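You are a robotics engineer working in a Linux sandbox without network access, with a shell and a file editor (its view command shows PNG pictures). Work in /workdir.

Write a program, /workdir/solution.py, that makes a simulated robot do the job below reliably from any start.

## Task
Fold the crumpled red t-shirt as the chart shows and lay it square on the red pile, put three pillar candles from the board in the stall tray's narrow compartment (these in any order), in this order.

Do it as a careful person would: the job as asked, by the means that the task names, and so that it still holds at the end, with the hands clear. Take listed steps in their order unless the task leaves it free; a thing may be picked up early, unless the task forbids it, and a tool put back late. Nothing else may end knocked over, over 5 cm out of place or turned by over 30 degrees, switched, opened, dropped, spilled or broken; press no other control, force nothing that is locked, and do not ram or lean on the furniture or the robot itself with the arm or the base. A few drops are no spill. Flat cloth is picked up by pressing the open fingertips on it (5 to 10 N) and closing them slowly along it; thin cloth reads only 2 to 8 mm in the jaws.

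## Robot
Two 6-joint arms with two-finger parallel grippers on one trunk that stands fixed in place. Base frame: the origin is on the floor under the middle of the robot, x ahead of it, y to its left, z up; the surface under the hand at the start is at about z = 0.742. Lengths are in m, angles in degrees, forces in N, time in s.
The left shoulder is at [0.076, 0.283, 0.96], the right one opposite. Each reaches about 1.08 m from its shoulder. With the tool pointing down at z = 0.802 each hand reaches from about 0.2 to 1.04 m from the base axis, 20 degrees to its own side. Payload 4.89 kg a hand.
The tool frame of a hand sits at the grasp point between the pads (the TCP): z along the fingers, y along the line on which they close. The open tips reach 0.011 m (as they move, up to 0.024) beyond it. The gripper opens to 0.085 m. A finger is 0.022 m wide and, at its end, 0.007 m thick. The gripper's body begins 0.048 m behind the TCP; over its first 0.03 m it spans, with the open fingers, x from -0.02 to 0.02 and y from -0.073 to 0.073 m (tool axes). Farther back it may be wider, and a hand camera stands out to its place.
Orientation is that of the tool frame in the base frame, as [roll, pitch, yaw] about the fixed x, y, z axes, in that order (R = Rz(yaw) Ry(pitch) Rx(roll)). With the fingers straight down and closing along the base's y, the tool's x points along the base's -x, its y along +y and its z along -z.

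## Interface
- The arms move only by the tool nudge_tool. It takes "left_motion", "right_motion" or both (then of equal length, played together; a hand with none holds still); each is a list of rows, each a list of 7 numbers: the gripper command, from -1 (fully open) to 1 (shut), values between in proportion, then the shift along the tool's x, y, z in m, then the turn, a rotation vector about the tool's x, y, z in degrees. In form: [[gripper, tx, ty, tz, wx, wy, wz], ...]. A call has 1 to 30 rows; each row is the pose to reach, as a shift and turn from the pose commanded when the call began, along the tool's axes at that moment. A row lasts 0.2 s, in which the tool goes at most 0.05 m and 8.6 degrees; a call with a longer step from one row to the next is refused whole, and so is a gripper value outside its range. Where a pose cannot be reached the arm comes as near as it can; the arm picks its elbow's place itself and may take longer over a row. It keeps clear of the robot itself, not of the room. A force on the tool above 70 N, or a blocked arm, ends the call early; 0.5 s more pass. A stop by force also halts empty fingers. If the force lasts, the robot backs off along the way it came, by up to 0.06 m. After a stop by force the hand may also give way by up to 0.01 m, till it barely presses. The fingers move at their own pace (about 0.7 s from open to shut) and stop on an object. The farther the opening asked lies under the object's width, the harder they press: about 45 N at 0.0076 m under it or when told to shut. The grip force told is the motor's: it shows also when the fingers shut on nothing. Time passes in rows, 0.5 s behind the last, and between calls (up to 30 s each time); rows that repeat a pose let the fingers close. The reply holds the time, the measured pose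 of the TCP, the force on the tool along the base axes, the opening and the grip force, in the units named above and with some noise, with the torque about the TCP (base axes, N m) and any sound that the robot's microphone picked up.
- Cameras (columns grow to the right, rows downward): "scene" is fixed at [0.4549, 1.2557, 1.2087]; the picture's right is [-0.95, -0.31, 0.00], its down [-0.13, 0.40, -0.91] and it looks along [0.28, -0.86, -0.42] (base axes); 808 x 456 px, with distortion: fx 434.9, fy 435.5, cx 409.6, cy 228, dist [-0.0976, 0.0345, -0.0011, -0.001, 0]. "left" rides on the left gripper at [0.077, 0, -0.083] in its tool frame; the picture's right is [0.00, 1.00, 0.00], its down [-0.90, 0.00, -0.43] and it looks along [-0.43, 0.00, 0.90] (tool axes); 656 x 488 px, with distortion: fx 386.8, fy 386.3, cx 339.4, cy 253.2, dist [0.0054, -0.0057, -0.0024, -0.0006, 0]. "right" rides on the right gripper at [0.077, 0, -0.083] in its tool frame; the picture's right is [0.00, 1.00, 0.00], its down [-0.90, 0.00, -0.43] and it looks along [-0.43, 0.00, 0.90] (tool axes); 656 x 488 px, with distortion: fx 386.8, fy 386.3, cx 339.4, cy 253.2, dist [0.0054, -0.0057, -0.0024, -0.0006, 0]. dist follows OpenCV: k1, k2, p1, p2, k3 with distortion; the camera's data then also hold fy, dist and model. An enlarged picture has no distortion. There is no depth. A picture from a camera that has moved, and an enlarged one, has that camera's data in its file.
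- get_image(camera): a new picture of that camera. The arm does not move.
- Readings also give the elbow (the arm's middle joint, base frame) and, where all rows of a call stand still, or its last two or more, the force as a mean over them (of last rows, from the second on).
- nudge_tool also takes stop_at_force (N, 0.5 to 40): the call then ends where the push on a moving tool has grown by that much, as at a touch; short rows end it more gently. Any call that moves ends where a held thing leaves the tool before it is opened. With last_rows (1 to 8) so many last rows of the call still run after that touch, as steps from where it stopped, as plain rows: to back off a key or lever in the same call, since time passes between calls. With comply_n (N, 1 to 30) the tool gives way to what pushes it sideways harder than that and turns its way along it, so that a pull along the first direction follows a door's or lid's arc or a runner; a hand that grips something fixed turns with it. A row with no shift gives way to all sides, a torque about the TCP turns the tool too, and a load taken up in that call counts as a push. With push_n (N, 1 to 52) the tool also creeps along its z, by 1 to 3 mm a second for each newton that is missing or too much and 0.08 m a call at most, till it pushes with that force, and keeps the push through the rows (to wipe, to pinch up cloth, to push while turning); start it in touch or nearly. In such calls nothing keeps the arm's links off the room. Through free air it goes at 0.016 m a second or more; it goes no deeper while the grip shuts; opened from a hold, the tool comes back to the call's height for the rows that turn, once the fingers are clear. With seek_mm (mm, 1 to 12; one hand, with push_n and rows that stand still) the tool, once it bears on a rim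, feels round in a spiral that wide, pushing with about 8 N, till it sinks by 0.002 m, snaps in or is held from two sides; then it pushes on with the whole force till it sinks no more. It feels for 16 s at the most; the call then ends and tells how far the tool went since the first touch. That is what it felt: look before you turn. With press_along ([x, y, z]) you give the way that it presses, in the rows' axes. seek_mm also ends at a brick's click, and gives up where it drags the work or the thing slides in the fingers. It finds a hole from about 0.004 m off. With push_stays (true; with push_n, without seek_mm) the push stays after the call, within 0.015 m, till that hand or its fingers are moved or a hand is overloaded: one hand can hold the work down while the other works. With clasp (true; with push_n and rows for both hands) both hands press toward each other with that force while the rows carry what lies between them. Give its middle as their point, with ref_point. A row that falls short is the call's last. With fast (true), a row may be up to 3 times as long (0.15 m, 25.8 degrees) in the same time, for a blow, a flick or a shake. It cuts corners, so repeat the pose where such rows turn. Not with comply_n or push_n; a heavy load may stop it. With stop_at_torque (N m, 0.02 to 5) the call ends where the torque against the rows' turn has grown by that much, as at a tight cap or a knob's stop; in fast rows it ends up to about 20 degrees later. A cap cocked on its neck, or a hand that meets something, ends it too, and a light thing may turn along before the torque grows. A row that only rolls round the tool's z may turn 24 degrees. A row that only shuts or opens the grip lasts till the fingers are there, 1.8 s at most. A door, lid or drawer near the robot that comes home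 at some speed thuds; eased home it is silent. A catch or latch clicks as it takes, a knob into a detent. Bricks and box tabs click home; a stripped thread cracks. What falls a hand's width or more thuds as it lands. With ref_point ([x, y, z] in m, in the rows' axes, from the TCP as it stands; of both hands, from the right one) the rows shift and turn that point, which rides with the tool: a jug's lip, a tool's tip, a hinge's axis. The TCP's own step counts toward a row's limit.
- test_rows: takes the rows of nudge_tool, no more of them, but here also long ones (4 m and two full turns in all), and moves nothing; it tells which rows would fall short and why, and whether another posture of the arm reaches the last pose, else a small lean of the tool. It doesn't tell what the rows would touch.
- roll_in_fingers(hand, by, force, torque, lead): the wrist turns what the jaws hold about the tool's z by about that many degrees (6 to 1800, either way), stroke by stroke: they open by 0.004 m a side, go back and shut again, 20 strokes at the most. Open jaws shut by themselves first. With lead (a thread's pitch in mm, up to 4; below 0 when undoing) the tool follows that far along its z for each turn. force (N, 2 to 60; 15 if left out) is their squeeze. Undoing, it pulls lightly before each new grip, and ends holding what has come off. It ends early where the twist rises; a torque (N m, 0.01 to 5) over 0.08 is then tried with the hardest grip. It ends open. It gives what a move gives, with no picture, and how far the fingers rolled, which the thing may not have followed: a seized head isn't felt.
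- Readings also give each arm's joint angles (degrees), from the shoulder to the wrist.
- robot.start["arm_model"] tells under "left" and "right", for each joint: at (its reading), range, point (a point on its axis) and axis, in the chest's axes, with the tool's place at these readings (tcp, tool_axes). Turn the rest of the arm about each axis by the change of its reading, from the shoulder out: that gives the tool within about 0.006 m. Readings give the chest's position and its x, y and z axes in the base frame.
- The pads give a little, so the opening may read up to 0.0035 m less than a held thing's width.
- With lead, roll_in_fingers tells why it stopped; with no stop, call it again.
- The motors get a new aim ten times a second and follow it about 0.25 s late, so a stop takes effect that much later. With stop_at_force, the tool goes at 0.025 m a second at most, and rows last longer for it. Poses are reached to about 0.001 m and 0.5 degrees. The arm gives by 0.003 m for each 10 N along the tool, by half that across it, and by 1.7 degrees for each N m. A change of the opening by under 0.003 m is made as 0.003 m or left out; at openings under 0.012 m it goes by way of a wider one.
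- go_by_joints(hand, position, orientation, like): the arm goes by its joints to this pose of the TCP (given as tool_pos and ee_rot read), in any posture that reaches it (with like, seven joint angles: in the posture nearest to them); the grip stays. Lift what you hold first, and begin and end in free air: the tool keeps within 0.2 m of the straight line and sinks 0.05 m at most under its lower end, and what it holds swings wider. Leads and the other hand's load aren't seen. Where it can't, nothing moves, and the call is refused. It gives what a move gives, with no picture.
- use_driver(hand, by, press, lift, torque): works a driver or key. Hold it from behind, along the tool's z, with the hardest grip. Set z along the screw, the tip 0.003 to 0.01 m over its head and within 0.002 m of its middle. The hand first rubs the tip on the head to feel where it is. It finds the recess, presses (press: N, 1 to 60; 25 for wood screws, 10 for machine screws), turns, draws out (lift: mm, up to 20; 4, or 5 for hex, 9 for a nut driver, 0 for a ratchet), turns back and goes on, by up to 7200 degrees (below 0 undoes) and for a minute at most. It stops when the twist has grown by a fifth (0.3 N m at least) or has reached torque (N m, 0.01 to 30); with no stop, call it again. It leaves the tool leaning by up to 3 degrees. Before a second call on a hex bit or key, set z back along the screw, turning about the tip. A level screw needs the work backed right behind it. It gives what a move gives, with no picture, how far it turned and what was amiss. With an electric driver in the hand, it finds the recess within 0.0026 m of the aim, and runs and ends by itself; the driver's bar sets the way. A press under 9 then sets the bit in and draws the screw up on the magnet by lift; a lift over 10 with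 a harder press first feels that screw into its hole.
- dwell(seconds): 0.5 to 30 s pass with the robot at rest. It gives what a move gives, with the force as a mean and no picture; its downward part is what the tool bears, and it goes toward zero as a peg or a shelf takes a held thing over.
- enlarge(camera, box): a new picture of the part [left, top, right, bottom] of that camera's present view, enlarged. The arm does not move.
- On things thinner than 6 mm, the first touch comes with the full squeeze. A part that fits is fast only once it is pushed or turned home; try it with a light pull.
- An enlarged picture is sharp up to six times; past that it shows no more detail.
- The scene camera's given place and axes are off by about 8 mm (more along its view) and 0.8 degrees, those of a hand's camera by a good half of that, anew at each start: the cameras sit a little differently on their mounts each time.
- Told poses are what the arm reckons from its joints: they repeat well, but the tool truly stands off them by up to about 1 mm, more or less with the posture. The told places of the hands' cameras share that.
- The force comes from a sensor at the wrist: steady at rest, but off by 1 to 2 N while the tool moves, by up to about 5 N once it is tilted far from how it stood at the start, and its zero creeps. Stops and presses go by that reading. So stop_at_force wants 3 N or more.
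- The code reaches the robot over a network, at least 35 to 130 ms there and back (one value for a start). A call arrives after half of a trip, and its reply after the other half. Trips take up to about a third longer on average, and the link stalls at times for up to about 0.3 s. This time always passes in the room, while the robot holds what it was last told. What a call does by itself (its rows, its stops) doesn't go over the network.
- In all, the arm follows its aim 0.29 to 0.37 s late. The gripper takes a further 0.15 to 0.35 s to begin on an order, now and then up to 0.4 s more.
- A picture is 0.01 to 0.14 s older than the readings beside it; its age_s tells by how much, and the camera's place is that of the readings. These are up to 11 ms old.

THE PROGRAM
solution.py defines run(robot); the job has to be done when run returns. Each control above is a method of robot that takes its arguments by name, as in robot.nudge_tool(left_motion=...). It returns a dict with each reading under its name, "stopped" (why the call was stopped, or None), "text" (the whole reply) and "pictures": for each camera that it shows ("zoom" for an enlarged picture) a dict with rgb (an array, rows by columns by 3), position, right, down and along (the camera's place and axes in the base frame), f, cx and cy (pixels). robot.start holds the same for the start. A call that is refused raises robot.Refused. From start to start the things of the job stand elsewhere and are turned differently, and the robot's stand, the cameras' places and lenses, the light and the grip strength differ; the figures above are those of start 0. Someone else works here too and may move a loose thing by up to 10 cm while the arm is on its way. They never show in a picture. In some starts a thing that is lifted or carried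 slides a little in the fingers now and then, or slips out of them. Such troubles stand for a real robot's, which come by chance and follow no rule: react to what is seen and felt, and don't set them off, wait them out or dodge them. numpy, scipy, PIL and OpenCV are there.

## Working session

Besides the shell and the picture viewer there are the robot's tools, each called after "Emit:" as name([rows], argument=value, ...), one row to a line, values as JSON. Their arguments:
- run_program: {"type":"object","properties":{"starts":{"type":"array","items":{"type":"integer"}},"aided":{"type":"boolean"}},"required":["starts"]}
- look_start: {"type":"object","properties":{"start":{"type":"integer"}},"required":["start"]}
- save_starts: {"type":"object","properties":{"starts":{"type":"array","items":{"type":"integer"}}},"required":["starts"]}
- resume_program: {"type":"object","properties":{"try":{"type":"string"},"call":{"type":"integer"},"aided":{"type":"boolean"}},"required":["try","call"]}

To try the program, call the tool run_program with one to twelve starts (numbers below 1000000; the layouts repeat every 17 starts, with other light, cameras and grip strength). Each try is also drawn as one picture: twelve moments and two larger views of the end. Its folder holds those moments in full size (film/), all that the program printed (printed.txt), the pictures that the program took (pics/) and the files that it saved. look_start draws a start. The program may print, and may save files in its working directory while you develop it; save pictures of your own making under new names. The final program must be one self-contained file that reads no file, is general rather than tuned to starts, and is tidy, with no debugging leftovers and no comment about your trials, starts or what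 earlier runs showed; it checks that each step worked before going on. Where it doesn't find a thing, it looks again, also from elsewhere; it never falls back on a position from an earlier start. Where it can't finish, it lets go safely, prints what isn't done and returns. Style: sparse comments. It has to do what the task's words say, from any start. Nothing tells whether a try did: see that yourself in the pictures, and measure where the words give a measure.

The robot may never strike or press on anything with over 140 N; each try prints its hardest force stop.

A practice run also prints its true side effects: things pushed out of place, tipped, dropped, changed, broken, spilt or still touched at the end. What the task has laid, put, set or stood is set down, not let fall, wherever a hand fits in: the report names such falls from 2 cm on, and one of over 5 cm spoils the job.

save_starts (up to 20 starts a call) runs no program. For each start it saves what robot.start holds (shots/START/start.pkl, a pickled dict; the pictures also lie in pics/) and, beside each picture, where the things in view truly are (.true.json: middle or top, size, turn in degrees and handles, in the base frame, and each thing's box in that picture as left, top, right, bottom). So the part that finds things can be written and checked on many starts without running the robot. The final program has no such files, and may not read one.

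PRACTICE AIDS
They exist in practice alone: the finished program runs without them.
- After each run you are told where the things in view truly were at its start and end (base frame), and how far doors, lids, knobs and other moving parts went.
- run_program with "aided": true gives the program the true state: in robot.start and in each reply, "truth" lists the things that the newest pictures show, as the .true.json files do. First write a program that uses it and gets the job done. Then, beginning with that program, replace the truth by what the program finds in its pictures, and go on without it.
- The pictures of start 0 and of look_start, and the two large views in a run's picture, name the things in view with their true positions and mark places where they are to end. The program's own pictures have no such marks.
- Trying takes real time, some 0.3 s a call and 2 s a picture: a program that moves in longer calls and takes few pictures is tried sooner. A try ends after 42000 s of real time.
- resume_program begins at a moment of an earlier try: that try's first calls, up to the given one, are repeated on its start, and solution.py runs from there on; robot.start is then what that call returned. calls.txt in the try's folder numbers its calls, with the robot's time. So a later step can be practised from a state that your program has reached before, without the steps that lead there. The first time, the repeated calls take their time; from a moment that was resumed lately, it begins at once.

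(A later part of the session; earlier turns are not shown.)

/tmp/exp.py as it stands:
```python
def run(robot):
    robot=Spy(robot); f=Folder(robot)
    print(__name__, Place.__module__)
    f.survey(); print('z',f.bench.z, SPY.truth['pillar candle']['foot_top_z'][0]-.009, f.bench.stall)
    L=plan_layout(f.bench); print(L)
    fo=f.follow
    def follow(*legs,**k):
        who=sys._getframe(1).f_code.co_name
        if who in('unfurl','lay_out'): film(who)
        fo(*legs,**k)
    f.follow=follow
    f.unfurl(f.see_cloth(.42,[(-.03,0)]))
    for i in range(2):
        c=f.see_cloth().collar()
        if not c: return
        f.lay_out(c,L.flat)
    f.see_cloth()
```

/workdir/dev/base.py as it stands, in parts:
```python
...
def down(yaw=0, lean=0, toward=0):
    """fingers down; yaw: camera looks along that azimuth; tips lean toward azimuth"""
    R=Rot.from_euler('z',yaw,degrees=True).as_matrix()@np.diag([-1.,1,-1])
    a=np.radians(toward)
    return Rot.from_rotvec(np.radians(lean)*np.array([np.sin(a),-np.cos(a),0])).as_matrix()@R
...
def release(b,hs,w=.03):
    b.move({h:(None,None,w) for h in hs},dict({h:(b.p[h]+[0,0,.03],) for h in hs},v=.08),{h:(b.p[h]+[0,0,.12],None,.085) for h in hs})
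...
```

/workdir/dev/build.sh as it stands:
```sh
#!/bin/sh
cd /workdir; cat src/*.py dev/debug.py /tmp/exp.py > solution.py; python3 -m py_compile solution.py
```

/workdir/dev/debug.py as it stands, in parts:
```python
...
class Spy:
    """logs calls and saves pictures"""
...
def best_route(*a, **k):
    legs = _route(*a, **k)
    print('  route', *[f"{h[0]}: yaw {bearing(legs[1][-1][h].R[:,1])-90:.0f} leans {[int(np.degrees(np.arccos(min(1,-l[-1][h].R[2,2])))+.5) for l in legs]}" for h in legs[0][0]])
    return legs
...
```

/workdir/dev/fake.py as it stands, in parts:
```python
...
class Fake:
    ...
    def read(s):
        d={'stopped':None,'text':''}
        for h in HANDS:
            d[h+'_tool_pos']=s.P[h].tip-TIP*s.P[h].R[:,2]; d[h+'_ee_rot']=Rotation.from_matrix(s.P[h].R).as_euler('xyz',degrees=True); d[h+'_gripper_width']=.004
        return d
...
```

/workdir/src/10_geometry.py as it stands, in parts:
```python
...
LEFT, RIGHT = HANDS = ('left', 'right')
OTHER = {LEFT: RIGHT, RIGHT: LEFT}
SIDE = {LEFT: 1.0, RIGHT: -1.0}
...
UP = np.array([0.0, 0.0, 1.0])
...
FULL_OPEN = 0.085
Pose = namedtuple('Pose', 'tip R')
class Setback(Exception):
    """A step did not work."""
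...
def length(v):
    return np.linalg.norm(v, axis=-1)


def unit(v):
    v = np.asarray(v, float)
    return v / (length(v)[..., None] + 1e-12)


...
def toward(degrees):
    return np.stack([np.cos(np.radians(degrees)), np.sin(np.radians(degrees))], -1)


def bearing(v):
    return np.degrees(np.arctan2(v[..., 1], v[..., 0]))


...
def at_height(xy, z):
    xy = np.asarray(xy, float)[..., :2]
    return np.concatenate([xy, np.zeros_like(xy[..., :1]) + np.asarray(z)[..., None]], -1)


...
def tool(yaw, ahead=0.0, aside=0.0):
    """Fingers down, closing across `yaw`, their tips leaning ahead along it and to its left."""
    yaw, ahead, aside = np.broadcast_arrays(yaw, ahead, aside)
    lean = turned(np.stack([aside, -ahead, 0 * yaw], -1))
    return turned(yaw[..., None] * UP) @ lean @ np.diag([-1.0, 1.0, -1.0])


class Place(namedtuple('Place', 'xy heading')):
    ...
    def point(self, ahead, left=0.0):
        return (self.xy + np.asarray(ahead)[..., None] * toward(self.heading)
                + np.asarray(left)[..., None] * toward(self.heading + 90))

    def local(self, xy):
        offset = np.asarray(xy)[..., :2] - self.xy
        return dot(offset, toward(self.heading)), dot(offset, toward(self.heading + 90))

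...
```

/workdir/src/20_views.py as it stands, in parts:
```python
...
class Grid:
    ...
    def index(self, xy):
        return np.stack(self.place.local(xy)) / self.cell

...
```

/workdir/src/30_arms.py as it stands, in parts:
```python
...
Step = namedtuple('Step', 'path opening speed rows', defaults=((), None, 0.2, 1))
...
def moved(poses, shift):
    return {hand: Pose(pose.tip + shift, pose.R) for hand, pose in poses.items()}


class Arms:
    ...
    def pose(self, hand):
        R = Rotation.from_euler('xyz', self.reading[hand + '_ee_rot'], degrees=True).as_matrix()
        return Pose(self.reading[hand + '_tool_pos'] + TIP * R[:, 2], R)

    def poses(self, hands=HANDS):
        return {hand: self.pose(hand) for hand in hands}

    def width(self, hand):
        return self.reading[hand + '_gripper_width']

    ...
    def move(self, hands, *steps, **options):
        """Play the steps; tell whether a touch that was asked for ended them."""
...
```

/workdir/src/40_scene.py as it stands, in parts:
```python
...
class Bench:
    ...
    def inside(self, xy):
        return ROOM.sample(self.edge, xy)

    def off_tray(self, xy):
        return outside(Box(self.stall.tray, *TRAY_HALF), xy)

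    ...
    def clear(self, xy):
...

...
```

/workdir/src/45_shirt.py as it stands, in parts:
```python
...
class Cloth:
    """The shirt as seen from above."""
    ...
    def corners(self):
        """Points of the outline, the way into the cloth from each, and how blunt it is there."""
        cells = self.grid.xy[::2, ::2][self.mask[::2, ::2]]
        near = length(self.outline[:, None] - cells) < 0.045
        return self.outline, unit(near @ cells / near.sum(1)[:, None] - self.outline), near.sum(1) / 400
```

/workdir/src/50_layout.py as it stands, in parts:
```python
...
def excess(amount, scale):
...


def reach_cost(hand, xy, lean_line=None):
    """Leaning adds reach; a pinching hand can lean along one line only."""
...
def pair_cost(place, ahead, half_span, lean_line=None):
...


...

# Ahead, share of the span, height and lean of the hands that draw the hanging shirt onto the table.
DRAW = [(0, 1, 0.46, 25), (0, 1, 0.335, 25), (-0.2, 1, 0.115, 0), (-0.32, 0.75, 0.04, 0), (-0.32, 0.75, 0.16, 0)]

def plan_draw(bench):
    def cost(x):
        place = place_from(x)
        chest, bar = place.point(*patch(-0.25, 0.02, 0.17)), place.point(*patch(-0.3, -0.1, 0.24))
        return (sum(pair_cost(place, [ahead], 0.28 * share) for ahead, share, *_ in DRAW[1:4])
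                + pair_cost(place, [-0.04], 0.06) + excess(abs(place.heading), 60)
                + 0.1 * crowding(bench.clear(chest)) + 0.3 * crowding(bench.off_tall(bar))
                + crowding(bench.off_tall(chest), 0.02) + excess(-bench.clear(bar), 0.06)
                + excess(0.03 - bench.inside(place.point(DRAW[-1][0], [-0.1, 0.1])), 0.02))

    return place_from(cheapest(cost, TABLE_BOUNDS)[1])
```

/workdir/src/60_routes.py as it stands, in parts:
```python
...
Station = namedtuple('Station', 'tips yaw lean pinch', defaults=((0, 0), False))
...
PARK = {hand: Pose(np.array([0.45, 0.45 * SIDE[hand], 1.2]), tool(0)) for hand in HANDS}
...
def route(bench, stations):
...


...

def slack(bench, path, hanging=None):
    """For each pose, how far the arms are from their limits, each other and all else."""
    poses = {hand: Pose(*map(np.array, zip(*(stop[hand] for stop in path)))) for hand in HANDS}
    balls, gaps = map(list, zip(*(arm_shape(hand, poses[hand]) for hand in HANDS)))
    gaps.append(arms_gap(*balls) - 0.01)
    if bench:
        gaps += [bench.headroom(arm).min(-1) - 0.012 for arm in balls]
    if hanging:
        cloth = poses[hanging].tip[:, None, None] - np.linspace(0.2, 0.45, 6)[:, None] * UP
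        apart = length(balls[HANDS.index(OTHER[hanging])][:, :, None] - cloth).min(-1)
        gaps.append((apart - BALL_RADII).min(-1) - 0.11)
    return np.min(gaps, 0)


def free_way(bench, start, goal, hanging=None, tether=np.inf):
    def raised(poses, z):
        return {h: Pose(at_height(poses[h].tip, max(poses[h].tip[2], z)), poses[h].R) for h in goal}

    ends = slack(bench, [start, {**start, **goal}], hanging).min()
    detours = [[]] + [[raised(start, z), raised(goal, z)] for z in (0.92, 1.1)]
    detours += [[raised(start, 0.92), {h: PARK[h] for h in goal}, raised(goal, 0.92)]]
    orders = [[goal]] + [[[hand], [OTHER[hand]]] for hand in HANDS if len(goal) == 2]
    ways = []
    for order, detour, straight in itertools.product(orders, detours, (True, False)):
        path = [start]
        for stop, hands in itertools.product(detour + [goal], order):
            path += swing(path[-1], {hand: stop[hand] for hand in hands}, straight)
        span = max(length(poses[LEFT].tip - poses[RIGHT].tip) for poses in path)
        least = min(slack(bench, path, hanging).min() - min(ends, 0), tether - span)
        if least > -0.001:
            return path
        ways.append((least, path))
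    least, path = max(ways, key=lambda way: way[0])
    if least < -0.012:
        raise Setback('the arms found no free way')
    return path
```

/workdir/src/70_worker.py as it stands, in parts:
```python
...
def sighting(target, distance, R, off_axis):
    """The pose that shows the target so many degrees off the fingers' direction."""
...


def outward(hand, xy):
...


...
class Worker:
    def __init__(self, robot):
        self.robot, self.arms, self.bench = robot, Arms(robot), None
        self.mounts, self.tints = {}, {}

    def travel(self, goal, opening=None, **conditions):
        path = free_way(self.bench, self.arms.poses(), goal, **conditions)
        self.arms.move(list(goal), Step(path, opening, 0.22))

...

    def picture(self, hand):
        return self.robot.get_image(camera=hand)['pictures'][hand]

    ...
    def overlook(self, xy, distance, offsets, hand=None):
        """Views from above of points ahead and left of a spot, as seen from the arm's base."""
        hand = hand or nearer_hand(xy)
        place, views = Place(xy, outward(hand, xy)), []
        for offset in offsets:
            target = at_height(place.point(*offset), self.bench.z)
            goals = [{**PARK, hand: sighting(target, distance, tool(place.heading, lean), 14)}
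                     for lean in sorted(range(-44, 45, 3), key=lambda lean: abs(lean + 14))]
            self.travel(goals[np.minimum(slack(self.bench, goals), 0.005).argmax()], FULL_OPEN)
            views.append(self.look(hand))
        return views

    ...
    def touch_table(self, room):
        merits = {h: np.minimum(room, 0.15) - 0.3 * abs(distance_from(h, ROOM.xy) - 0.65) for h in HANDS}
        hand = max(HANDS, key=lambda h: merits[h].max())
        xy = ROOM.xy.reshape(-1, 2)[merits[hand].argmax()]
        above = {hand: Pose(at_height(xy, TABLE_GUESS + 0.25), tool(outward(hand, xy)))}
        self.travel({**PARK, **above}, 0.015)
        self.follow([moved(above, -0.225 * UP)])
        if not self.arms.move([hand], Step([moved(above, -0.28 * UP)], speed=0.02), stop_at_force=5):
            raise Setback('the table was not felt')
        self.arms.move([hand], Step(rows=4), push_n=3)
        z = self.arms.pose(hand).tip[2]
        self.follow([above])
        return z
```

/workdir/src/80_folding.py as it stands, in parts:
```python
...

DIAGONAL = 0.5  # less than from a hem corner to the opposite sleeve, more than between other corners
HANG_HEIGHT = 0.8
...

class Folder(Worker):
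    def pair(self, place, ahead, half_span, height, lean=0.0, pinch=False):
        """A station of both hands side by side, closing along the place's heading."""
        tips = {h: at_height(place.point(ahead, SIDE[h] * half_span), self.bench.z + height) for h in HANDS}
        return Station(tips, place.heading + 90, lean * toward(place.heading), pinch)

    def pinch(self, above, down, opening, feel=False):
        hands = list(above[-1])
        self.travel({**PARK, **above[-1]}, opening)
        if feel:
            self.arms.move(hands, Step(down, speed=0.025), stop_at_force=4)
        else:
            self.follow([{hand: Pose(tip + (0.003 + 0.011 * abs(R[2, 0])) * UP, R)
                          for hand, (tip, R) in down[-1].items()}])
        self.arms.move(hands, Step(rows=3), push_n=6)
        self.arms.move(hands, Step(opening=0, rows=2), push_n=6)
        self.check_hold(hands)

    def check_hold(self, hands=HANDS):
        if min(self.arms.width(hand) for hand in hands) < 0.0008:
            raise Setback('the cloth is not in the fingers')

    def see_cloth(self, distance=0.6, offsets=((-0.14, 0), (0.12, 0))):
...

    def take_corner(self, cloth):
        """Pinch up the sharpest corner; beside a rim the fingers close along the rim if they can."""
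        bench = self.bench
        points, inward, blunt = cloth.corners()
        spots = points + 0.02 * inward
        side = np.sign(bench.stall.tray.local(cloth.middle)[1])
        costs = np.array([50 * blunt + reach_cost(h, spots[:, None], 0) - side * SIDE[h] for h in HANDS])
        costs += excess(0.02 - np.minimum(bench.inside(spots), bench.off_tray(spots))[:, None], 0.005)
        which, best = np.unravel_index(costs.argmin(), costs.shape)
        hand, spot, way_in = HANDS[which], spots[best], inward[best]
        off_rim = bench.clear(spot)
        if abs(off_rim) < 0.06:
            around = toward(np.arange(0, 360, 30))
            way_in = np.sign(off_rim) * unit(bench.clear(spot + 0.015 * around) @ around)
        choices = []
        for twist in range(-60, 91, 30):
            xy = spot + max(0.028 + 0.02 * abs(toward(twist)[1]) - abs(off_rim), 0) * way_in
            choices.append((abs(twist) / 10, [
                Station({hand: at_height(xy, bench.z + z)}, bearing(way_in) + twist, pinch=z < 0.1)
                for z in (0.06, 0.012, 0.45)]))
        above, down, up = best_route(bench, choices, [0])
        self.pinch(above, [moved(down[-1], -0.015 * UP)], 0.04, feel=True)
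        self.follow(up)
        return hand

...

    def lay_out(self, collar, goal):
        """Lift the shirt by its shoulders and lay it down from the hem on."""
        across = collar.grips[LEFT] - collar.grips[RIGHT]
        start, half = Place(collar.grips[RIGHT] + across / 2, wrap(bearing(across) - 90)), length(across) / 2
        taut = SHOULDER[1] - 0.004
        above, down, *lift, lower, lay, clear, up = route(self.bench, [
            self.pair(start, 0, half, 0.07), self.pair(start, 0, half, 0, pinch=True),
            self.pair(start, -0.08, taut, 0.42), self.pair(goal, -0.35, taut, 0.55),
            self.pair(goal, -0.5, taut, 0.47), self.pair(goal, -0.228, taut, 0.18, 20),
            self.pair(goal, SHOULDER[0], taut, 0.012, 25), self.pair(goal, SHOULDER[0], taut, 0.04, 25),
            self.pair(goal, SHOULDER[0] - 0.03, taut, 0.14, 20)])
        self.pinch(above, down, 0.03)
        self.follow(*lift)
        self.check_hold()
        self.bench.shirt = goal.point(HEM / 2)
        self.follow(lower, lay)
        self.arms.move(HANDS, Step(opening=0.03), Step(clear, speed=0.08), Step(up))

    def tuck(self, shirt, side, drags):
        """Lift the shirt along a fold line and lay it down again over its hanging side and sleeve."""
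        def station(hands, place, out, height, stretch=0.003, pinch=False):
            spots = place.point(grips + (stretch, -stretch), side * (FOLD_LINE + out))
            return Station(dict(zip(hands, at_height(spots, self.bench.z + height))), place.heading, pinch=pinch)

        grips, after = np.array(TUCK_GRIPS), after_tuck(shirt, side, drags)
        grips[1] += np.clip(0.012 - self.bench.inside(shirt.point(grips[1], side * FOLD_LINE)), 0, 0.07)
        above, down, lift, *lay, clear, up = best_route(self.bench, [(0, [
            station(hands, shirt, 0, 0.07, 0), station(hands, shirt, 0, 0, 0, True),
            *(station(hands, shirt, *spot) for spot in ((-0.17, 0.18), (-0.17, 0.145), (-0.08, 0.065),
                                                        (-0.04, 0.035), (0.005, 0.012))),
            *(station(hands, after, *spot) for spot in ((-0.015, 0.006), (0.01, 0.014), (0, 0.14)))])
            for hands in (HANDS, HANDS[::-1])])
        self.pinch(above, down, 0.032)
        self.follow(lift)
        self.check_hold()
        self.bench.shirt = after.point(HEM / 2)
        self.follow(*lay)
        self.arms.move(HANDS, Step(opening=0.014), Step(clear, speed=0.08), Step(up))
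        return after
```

View /tmp/a.png

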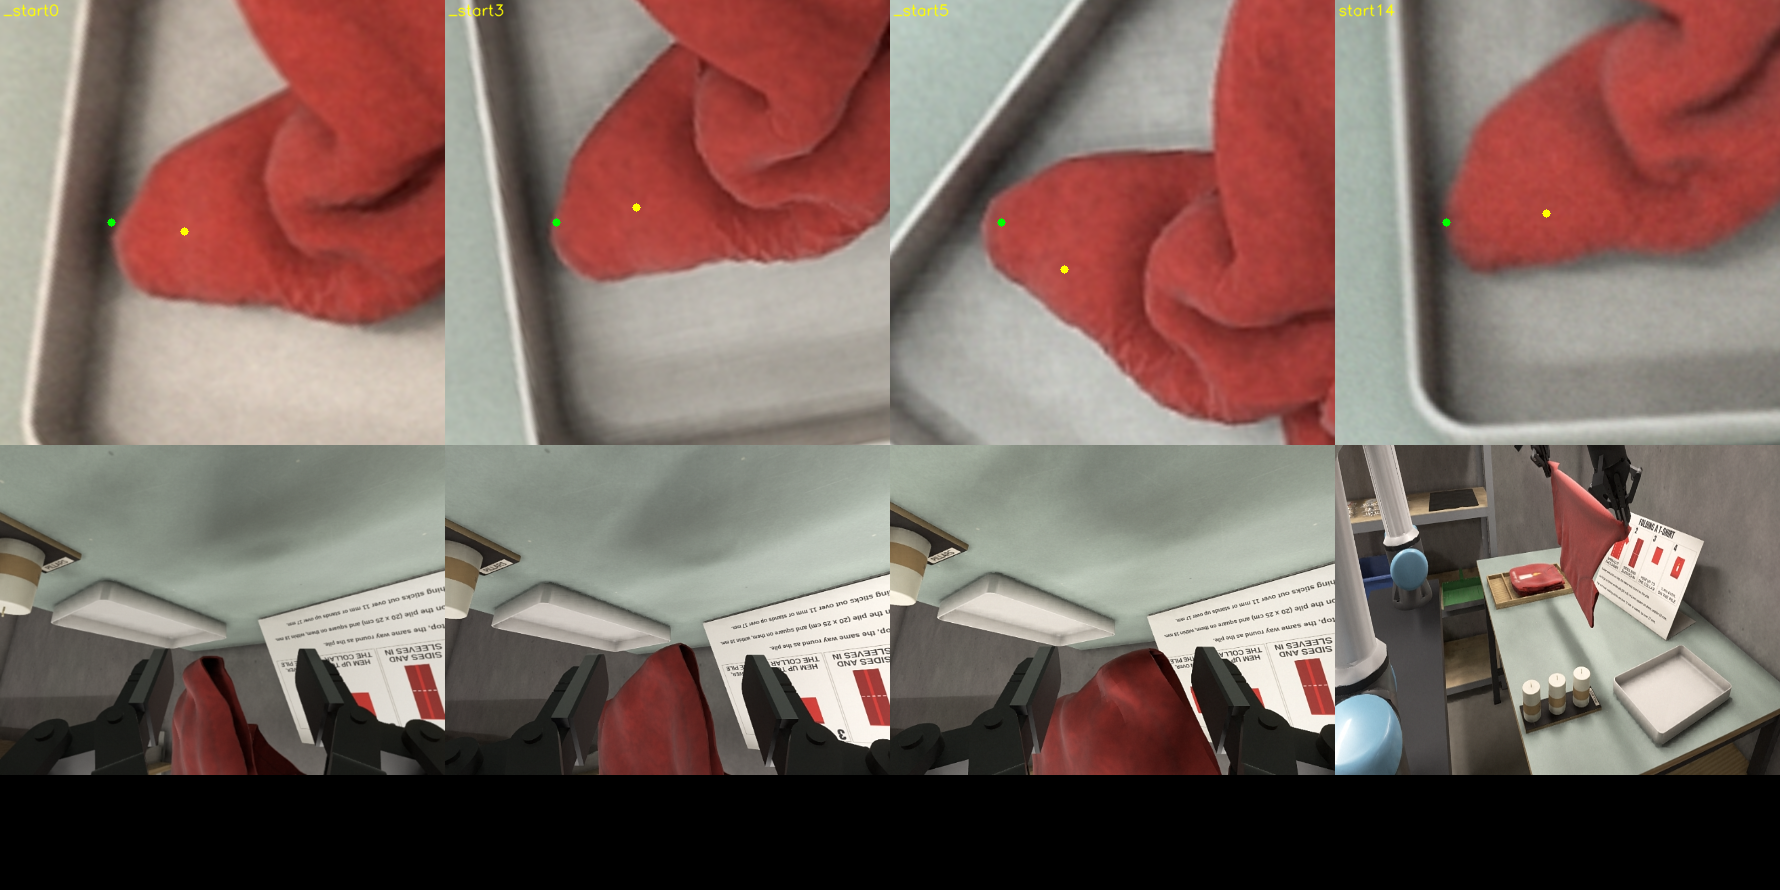

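```bash
cd /workdir && python3 - <<'E'
s=open('src/80_folding.py').read()
a=s.index('DIAGONAL = '); b=s.index('class Folder')
s=s[:a].rstrip()+'\n\n'+s[b:]
a=s.index('    def take_corner'); b=s.index('    def lay_out(')
s=s[:a]+'''    def take_corner(self, cloth, costs, onward):
        """Pinch a sharp corner; beside a rim the fingers close along the rim if they can."""
        bench = self.bench
        inward, blunt = cloth.corners()
        spots = cloth.outline + 0.013 * inward
        unfit = excess(0.015 - np.minimum(bench.inside(spots), bench.off_tray(spots))[:, None], 0.005)
        costs = {h: costs[h] + 50 * blunt + unfit + reach_cost(h, spots[:, None], outward(h, spots[:, None]))
                 for h in costs}
        hand = min(costs, key=lambda h: costs[h].min())
        spot, way_in = spots[costs[hand].argmin()], inward[costs[hand].argmin()]
        off_rim = bench.clear(spot)
        if abs(off_rim) < 0.05:
            around = toward(np.arange(0, 360, 30))
            way_in = np.sign(off_rim) * unit(bench.clear(spot + 0.015 * around) @ around)
        choices = []
        for twist in range(-60, 91, 30):
            xy = spot + max(0.022 + 0.024 * abs(toward(twist)[1]) - abs(off_rim), 0) * way_in
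            choices.append((abs(twist) / 10, [
                Station({hand: at_height(xy, bench.z + z)}, bearing(way_in) + twist, pinch=z < 0.1)
                for xy, z in [(xy, 0.06), (xy, 0.012), *onward(hand, xy)]]))
        above, down, *legs = best_route(bench, choices, [0])
        self.pinch(above, [moved(down[-1], -0.015 * UP)], 0.04, feel=True)
        return hand, legs

    def unfurl(self, cloth):
        """Trail the shirt by a corner, take its far end too, stretch it and draw it onto the table."""
        def trail(hand, xy):
            start, end = place.point(-0.1, SIDE[hand] * np.array([-0.17, 0.28]))
            return [(xy, 0.42), ((xy + start) / 2, 0.69), (start, 0.64), (end, 0.2)]

        place = plan_draw(self.bench)
        left = np.clip(place.local(cloth.outline)[1], -0.1, 0.1)
        holder, legs = self.take_corner(cloth, {h: -20 * SIDE[h] * left for h in HANDS}, trail)
        self.follow(*legs[:2])
        self.check_hold()
        self.bench.shirt = place.point(-0.1)
        self.follow(*legs[2:])
        hand = OTHER[holder]
        cloth = Cloth(self.overlook(place.point(-0.1, 0.08 * SIDE[hand]), 0.45, [(-0.03, 0)], hand), self.bench)
        self.take_corner(cloth, {hand: -100 * SIDE[hand] * place.local(cloth.outline)[1]}, lambda hand, xy: [])

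        legs = route(self.bench, [self.pair(place, *stop)._replace(yaw=place.heading) for stop in DRAW])

        def narrowed(poses, by):
            return {h: Pose(tip - at_height(by * SIDE[h] * toward(place.heading + 90), 0), R)
                    for h, (tip, R) in poses.items()}

        self.travel(narrowed(legs[0][0], DRAW[0][1] - self.span() / 2), tether=self.span() + 0.005)
        self.arms.move(HANDS, Step([narrowed(legs[0][0], -0.015)], speed=0.025), stop_at_force=4)
        self.check_hold()
        spare = DRAW[0][1] - self.span() / 2 + 0.008
        self.follow(*([narrowed(poses, spare) for poses in leg] for leg in legs[:3]), legs[3])
        self.release(0.05, legs[4])

'''+s[b:]
s=s.replace('''        self.travel({**PARK, **above[-1]}, opening)''','''        self.travel(self.alone(above[-1]), opening)''')
s=s.replace('''        self.arms.move(hands, Step(opening=0, rows=2), push_n=6)
        self.check_hold(hands)

    def check_hold(self, hands=HANDS):
        if min(self.arms.width(hand) for hand in hands) < 0.0008:
            raise Setback('the cloth is not in the fingers')
''','''        self.holding.update(hands)
        self.arms.move(hands, Step(opening=0, rows=2), push_n=6)
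        self.check_hold()

    def check_hold(self):
        if any(self.arms.width(hand) < 0.0008 for hand in self.holding):
            raise Setback('the cloth is not in the fingers')

    def span(self):
        return length(self.arms.pose(LEFT).tip - self.arms.pose(RIGHT).tip)
''')
s=s.replace("self.arms.move(HANDS, Step(opening=0.03), Step(clear, speed=0.08), Step(up))","self.release(0.03, clear, up)").replace("self.arms.move(HANDS, Step(opening=0.014), Step(clear, speed=0.08), Step(up))","self.release(0.014, clear, up)")
open('src/80_folding.py','w').write(s)

s=open('src/45_shirt.py').read()
s=s.replace('"""Points of the outline, the way into the cloth from each, and how blunt it is there."""','"""For each point of the outline, the way into the cloth and how blunt it is there."""').replace("return self.outline, unit(near","return unit(near")
open('src/45_shirt.py','w').write(s)

s=open('src/50_layout.py').read()
a=s.index('# Ahead, share'); b=s.index('def plan_draw')
s=s[:a]+'''# Ahead, half span, height and lean of the hands that draw the hanging shirt onto the table.
DRAW = [(0, 0.28, 0.44, 25), (0, 0.28, 0.335, 25), (-0.2, 0.28, 0.115, 0),
        (-0.32, 0.2, 0.04, 0), (-0.32, 0.2, 0.18, 0)]


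'''+s[b:].replace("pair_cost(place, [ahead], 0.28 * share) for ahead, share, *_ in","pair_cost(place, [ahead], half) for ahead, half, *_ in")
open('src/50_layout.py','w').write(s)

s=open('src/60_routes.py').read()
a=s.index('    if hanging:'); b=s.index('    return np.min(gaps, 0)')
s=(s[:a]+s[b:]).replace(', hanging=None','').replace(', hanging)',')')
open('src/60_routes.py','w').write(s)

s=open('src/70_worker.py').read()
s=s.replace('''        self.mounts, self.tints = {}, {}

    def travel(self, goal, opening=None, **conditions):
        path = free_way(self.bench, self.arms.poses(), goal, **conditions)
''','''        self.mounts, self.tints, self.holding = {}, {}, set()

    def alone(self, poses):
        """These poses, with an idle hand out of the way."""
        return {**{hand: PARK[hand] for hand in HANDS if hand not in self.holding}, **poses}

    def travel(self, goal, opening=None, tether=np.inf):
        path = free_way(self.bench, self.arms.poses(), goal, tether)
''')
s=s.replace('''    def picture(self''','''    def release(self, opening, *legs):
        hands, self.holding = list(self.holding), set()
        self.arms.move(hands, Step(opening=opening), *(Step(leg, speed=0.08) for leg in legs[:-1]), Step(legs[-1]))

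    def picture(self''')
s=s.replace('''goals = [{**PARK, hand: sighting(target, distance, tool(place.heading, lean), 14)}''','''goals = [self.alone({hand: sighting(target, distance, tool(place.heading, lean), 14)})''')
s=s.replace('''            self.travel(goals[np.minimum(slack(self.bench, goals), 0.005).argmax()], FULL_OPEN)
''','''            slacks = slack(self.bench, [{**self.arms.poses(), **goal} for goal in goals])
            self.travel(goals[np.minimum(slacks, 0.005).argmax()], FULL_OPEN)
''').replace("self.travel({**PARK, **above}, 0.015)","self.travel(self.alone(above), 0.015)")
open('src/70_worker.py','w').write(s)
E
cat >> dev/debug.py <<'E'
def run(robot):
    import traceback
    try: main(Spy(robot))
    except Exception: print('CRASH', traceback.format_exc())
E
sed -i 's/^def run(robot):/def main(robot):/; s/robot=Spy(robot); //' /tmp/exp.py; dev/build.sh
```

```text
(no output)
```

Emit:
run_program(starts=[0,3,14,5], aided=true)

```text
start 0: the program ran to its end; ended at 50 s after 19 calls; force stops 0; side effects: none; picture: runs/039_start0/film.png
truly, at the start (base frame, m): red t-shirt middle [0.846, -0.015, 0.769], its own corners (two of the hem, then the upper outer ends) [[0.81, -0.088, 0.747], [0.754, 0.076, 0.748], [0.88, 0.046, 0.747], [0.856, -0.037, 0.747]], the middle of its top edge [0.882, 0.048, 0.748], 19% lying open; pillar candle middle [0.541, 0.056, 0.789], turned -43.0 degrees; stall tray's narrow compartment top [0.689, 0.737, 0.748], turned -102.0 degrees; pillar candle middle [0.59, 0.109, 0.789], turned -43.0 degrees; pillar candle middle [0.639, 0.161, 0.789], turned -43.0 degrees; board middle [0.583, 0.101, 0.747], turned -43.0 degrees; plastic tray middle [0.825, -0.025, 0.76], turned -98.0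 degrees
truly, at the end (base frame, m): red t-shirt middle [0.846, -0.015, 0.769], its own corners (two of the hem, then the upper outer ends) [[0.81, -0.088, 0.747], [0.754, 0.076, 0.748], [0.88, 0.046, 0.747], [0.856, -0.037, 0.747]], the middle of its top edge [0.882, 0.048, 0.748], 19% lying open; pillar candle middle [0.541, 0.056, 0.789], turned -43.0 degrees; stall tray's narrow compartment top [0.689, 0.737, 0.748], turned -102.0 degrees; pillar candle middle [0.59, 0.109, 0.789], turned -43.0 degrees; pillar candle middle [0.639, 0.161, 0.789], turned -43.0 degrees; plastic tray middle [0.825, -0.025, 0.76], turned -98.0 degrees; board middle [0.583, 0.101, 0.747], turned -43.0 degrees

start 3: the program ran to its end; ended at 92 s after 42 calls; force stops 0; side effects: none; picture: runs/039_start3/film.png
truly, at the start (base frame, m): red t-shirt middle [0.814, -0.25, 0.769], its own corners (two of the hem, then the upper outer ends) [[0.799, -0.33, 0.747], [0.701, -0.188, 0.747], [0.83, -0.183, 0.747], [0.83, -0.269, 0.747]], the middle of its top edge [0.832, -0.18, 0.748], 19% lying open; pillar candle middle [0.458, -0.192, 0.788], turned 88.0 degrees; stall tray's narrow compartment top [0.419, 0.458, 0.748], turned -89.0 degrees; pillar candle middle [0.53, -0.194, 0.788], turned 88.0 degrees; pillar candle middle [0.386, -0.19, 0.788], turned 88.0 degrees; board middle [0.468, -0.192, 0.746], turned 88.0 degrees; plastic tray middle [0.796, -0.266, 0.76], turned -82.0 degrees; folded red t-shirt middle [0.594, 0.46, 0.779], turned -89.0 degrees
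truly, at the end (base frame, m): red t-shirt middle [0.6, 0.132, 0.748], its own corners (two of the hem, then the upper outer ends) [[0.776, -0.073, 0.744], [0.447, -0.129, 0.747], [0.641, 0.186, 0.744], [0.78, 0.319, 0.751]], the middle of its top edge [0.502, 0.325, 0.744], 71% lying open; pillar candle middle [0.458, -0.192, 0.788], turned 88.0 degrees; stall tray's narrow compartment top [0.419, 0.458, 0.748], turned -89.0 degrees; pillar candle middle [0.53, -0.194, 0.788], turned 88.0 degrees; pillar candle middle [0.386, -0.19, 0.788], turned 88.0 degrees

start 14: the program ran to its end; ended at 148 s after 59 calls; force stops 0; side effects: none; picture: runs/039_start14/film.png
truly, at the start (base frame, m): red t-shirt middle [1.114, -0.529, 0.758], its own corners (two of the hem, then the upper outer ends) [[1.092, -0.607, 0.737], [1.006, -0.457, 0.737], [1.136, -0.464, 0.737], [1.128, -0.549, 0.736]], the middle of its top edge [1.137, -0.461, 0.737], 19% lying open; pillar candle middle [0.81, -0.429, 0.778], turned 173.0 degrees; stall tray's narrow compartment top [0.782, 0.334, 0.737], turned -110.0 degrees; pillar candle middle [0.802, -0.5, 0.778], turned 173.0 degrees; pillar candle middle [0.818, -0.357, 0.778], turned 173.0 degrees
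truly, at the end (base frame, m): red t-shirt middle [0.859, -0.123, 0.735], its own corners (two of the hem, then the upper outer ends) [[0.636, 0.014, 0.687], [0.617, -0.295, 0.759], [0.959, -0.356, 0.734], [0.933, 0.073, 0.739]], the middle of its top edge [1.064, -0.106, 0.733], 85% lying open; pillar candle middle [0.81, -0.429, 0.778], turned 173.0 degrees; stall tray's narrow compartment top [0.782, 0.334, 0.737], turned -110.0 degrees; pillar candle middle [0.802, -0.5, 0.778], turned 173.0 degrees; pillar candle middle [0.818, -0.357, 0.778], turned 173.0 degrees

start 5: the program ran to its end; ended at 80 s after 34 calls; force stops 0; side effects: shop tee is still touched; picture: runs/039_start5/film.png
truly, at the start (base frame, m): red t-shirt middle [0.721, -0.372, 0.762], its own corners (two of the hem, then the upper outer ends) [[0.654, -0.418, 0.741], [0.685, -0.248, 0.741], [0.78, -0.336, 0.741], [0.719, -0.396, 0.741]], the middle of its top edge [0.783, -0.335, 0.741], 19% lying open; pillar candle middle [0.501, -0.076, 0.782], turned 95.0 degrees; stall tray's narrow compartment top [0.994, 0.524, 0.742], turned -141.0 degrees; pillar candle middle [0.573, -0.07, 0.782], turned 95.0 degrees; pillar candle middle [0.429, -0.083, 0.782], turned 95.0 degrees; plastic tray middle [0.697, -0.371, 0.754], turned -127.0 degrees; board middle [0.511, -0.076, 0.74], turned 95.0 degrees
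truly, at the end (base frame, m): red t-shirt middle [0.921, 0.031, 1.018], its own corners (two of the hem, then the upper outer ends) [[0.859, -0.057, 0.885], [0.93, -0.145, 1.184], [0.885, 0.116, 0.998], [0.906, 0.154, 0.837]], the middle of its top edge [0.919, 0.188, 1.102], 16% lying open; pillar candle middle [0.501, -0.076, 0.782], turned 95.0 degrees; stall tray's narrow compartment top [0.994, 0.524, 0.742], turned -141.0 degrees; pillar candle middle [0.573, -0.07, 0.782], turned 95.0 degrees; pillar candle middle [0.429, -0.083, 0.782], turned 95.0 degrees; folding chart middle [1.105, -0.131, 0.868], turned -121.0 degrees
```

```bash
cd /workdir; for r in runs/039*; do echo $r; grep -E 'collar|route|\[unfurl\]' $r/log.txt | cut -c1-200; tail -4 $r/log.txt | cut -c1-200; done; ASP=1 python3 dev/sheet.py 039 5 360 ortho
```

```text
runs/039_start0
  collar 31.5 None
    above, down, *legs = best_route(bench, choices, [0])
  File "solution.py", line 1125, in best_route
    legs = _route(*a, **k)
  File "solution.py", line 809, in best_route
  File "solution.py", line 809, in best_route
    raise Setback('the arms found no way')
<run_path>.Setback: the arms found no way

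runs/039_start14
  collar 26.1 None
  route r: yaw -26 leans [10, 10, 36, 64, 72, 22]
  collar 23.8 None
  route l: yaw -116 leans [0, 0]
  route l: yaw -9 leans [41, 41, 10, 10, 10] r: yaw -6 leans [30, 30, 0, 0, 0]
  collar 1.7 Collar(place=Place(xy=array([0.9  , 0.021]), heading=np.float64(28.811000802400287)), grips={'left': array([0.783, 0.117]), 'right': array([ 0.909, -0.13 ])})
  collar 1.1 Collar(place=Place(xy=array([0.901, 0.019]), heading=np.float64(28.831701114527476)), grips={'left': array([0.785, 0.115]), 'right': array([ 0.91 , -0.131])})
  route l: yaw -63 leans [0, 0, 0, 20, 10, 30, 40, 40, 30] r: yaw -63 leans [0, 0, 10, 10, 10, 30, 30, 30, 20]
  collar 2.9 Collar(place=Place(xy=array([ 1.077, -0.104]), heading=np.float64(6.32093890461644)), grips={'left': array([1.007, 0.029]), 'right': array([ 1.025, -0.245])})
    above, down, *lift, lower, lay, clear, up = route(self.bench, [
  File "solution.py", line 814, in route
    return best_route(bench, [(0, stations)])
  File "solution.py", line 1125, in best_route
    legs = _route(*a, **k)
  File "solution.py", line 809, in best_route
  File "solution.py", line 809, in best_route
    raise Setback('the arms found no way')
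<run_path>.Setback: the arms found no way

runs/039_start3
  collar 30.5 None
  route r: yaw -89 leans [0, 0, 0, 42, 57, 14]
  collar 27.4 None
  route l: yaw -84 leans [0, 0]
  route l: yaw 2 leans [20, 20, 0, 0, 0] r: yaw 2 leans [20, 20, 0, 0, 0]
  collar 35.4 None
pic 16 left main/see_cloth/overlook {'own_corners': [[0.776, -0.073, 0.744], [0.447, -0.129, 0.747], [0.641, 0.186, 0.744], [0.78, 0.319, 0.751]], 'neck': [0.502, 0.325, 0.744], 'top_z': 0.774}
  [see_cloth/overlook/travel] t=91.5 real=505 l: p=[0.7128, 0.092, 1.2347] F=[-0.1, -0.1, 0.2] w=0.0847 r: p=[0.4502, -0.4498, 1.2243] F=[-0.2, 0.2, 0.0] w=0.0851
pic 17 left main/see_cloth/overlook {'own_corners': [[0.776, -0.073, 0.744], [0.447, -0.129, 0.747], [0.641, 0.186, 0.744], [0.78, 0.319, 0.751]], 'neck': [0.502, 0.325, 0.744], 'top_z': 0.774}
  collar 35.4 None
runs/039_start5
  collar 31.1 None
  route r: yaw 53 leans [0, 0, 10, 41, 67, 22]
  collar 39.5 None
  route l: yaw -151 leans [10, 10]
  route l: yaw -1 leans [20, 20, 0, 0, 0] r: yaw -1 leans [20, 20, 0, 0, 0]
  File "solution.py", line 335, in move
    raise Setback('a pose was out of reach')
<run_path>.Setback: a pose was out of reach
```

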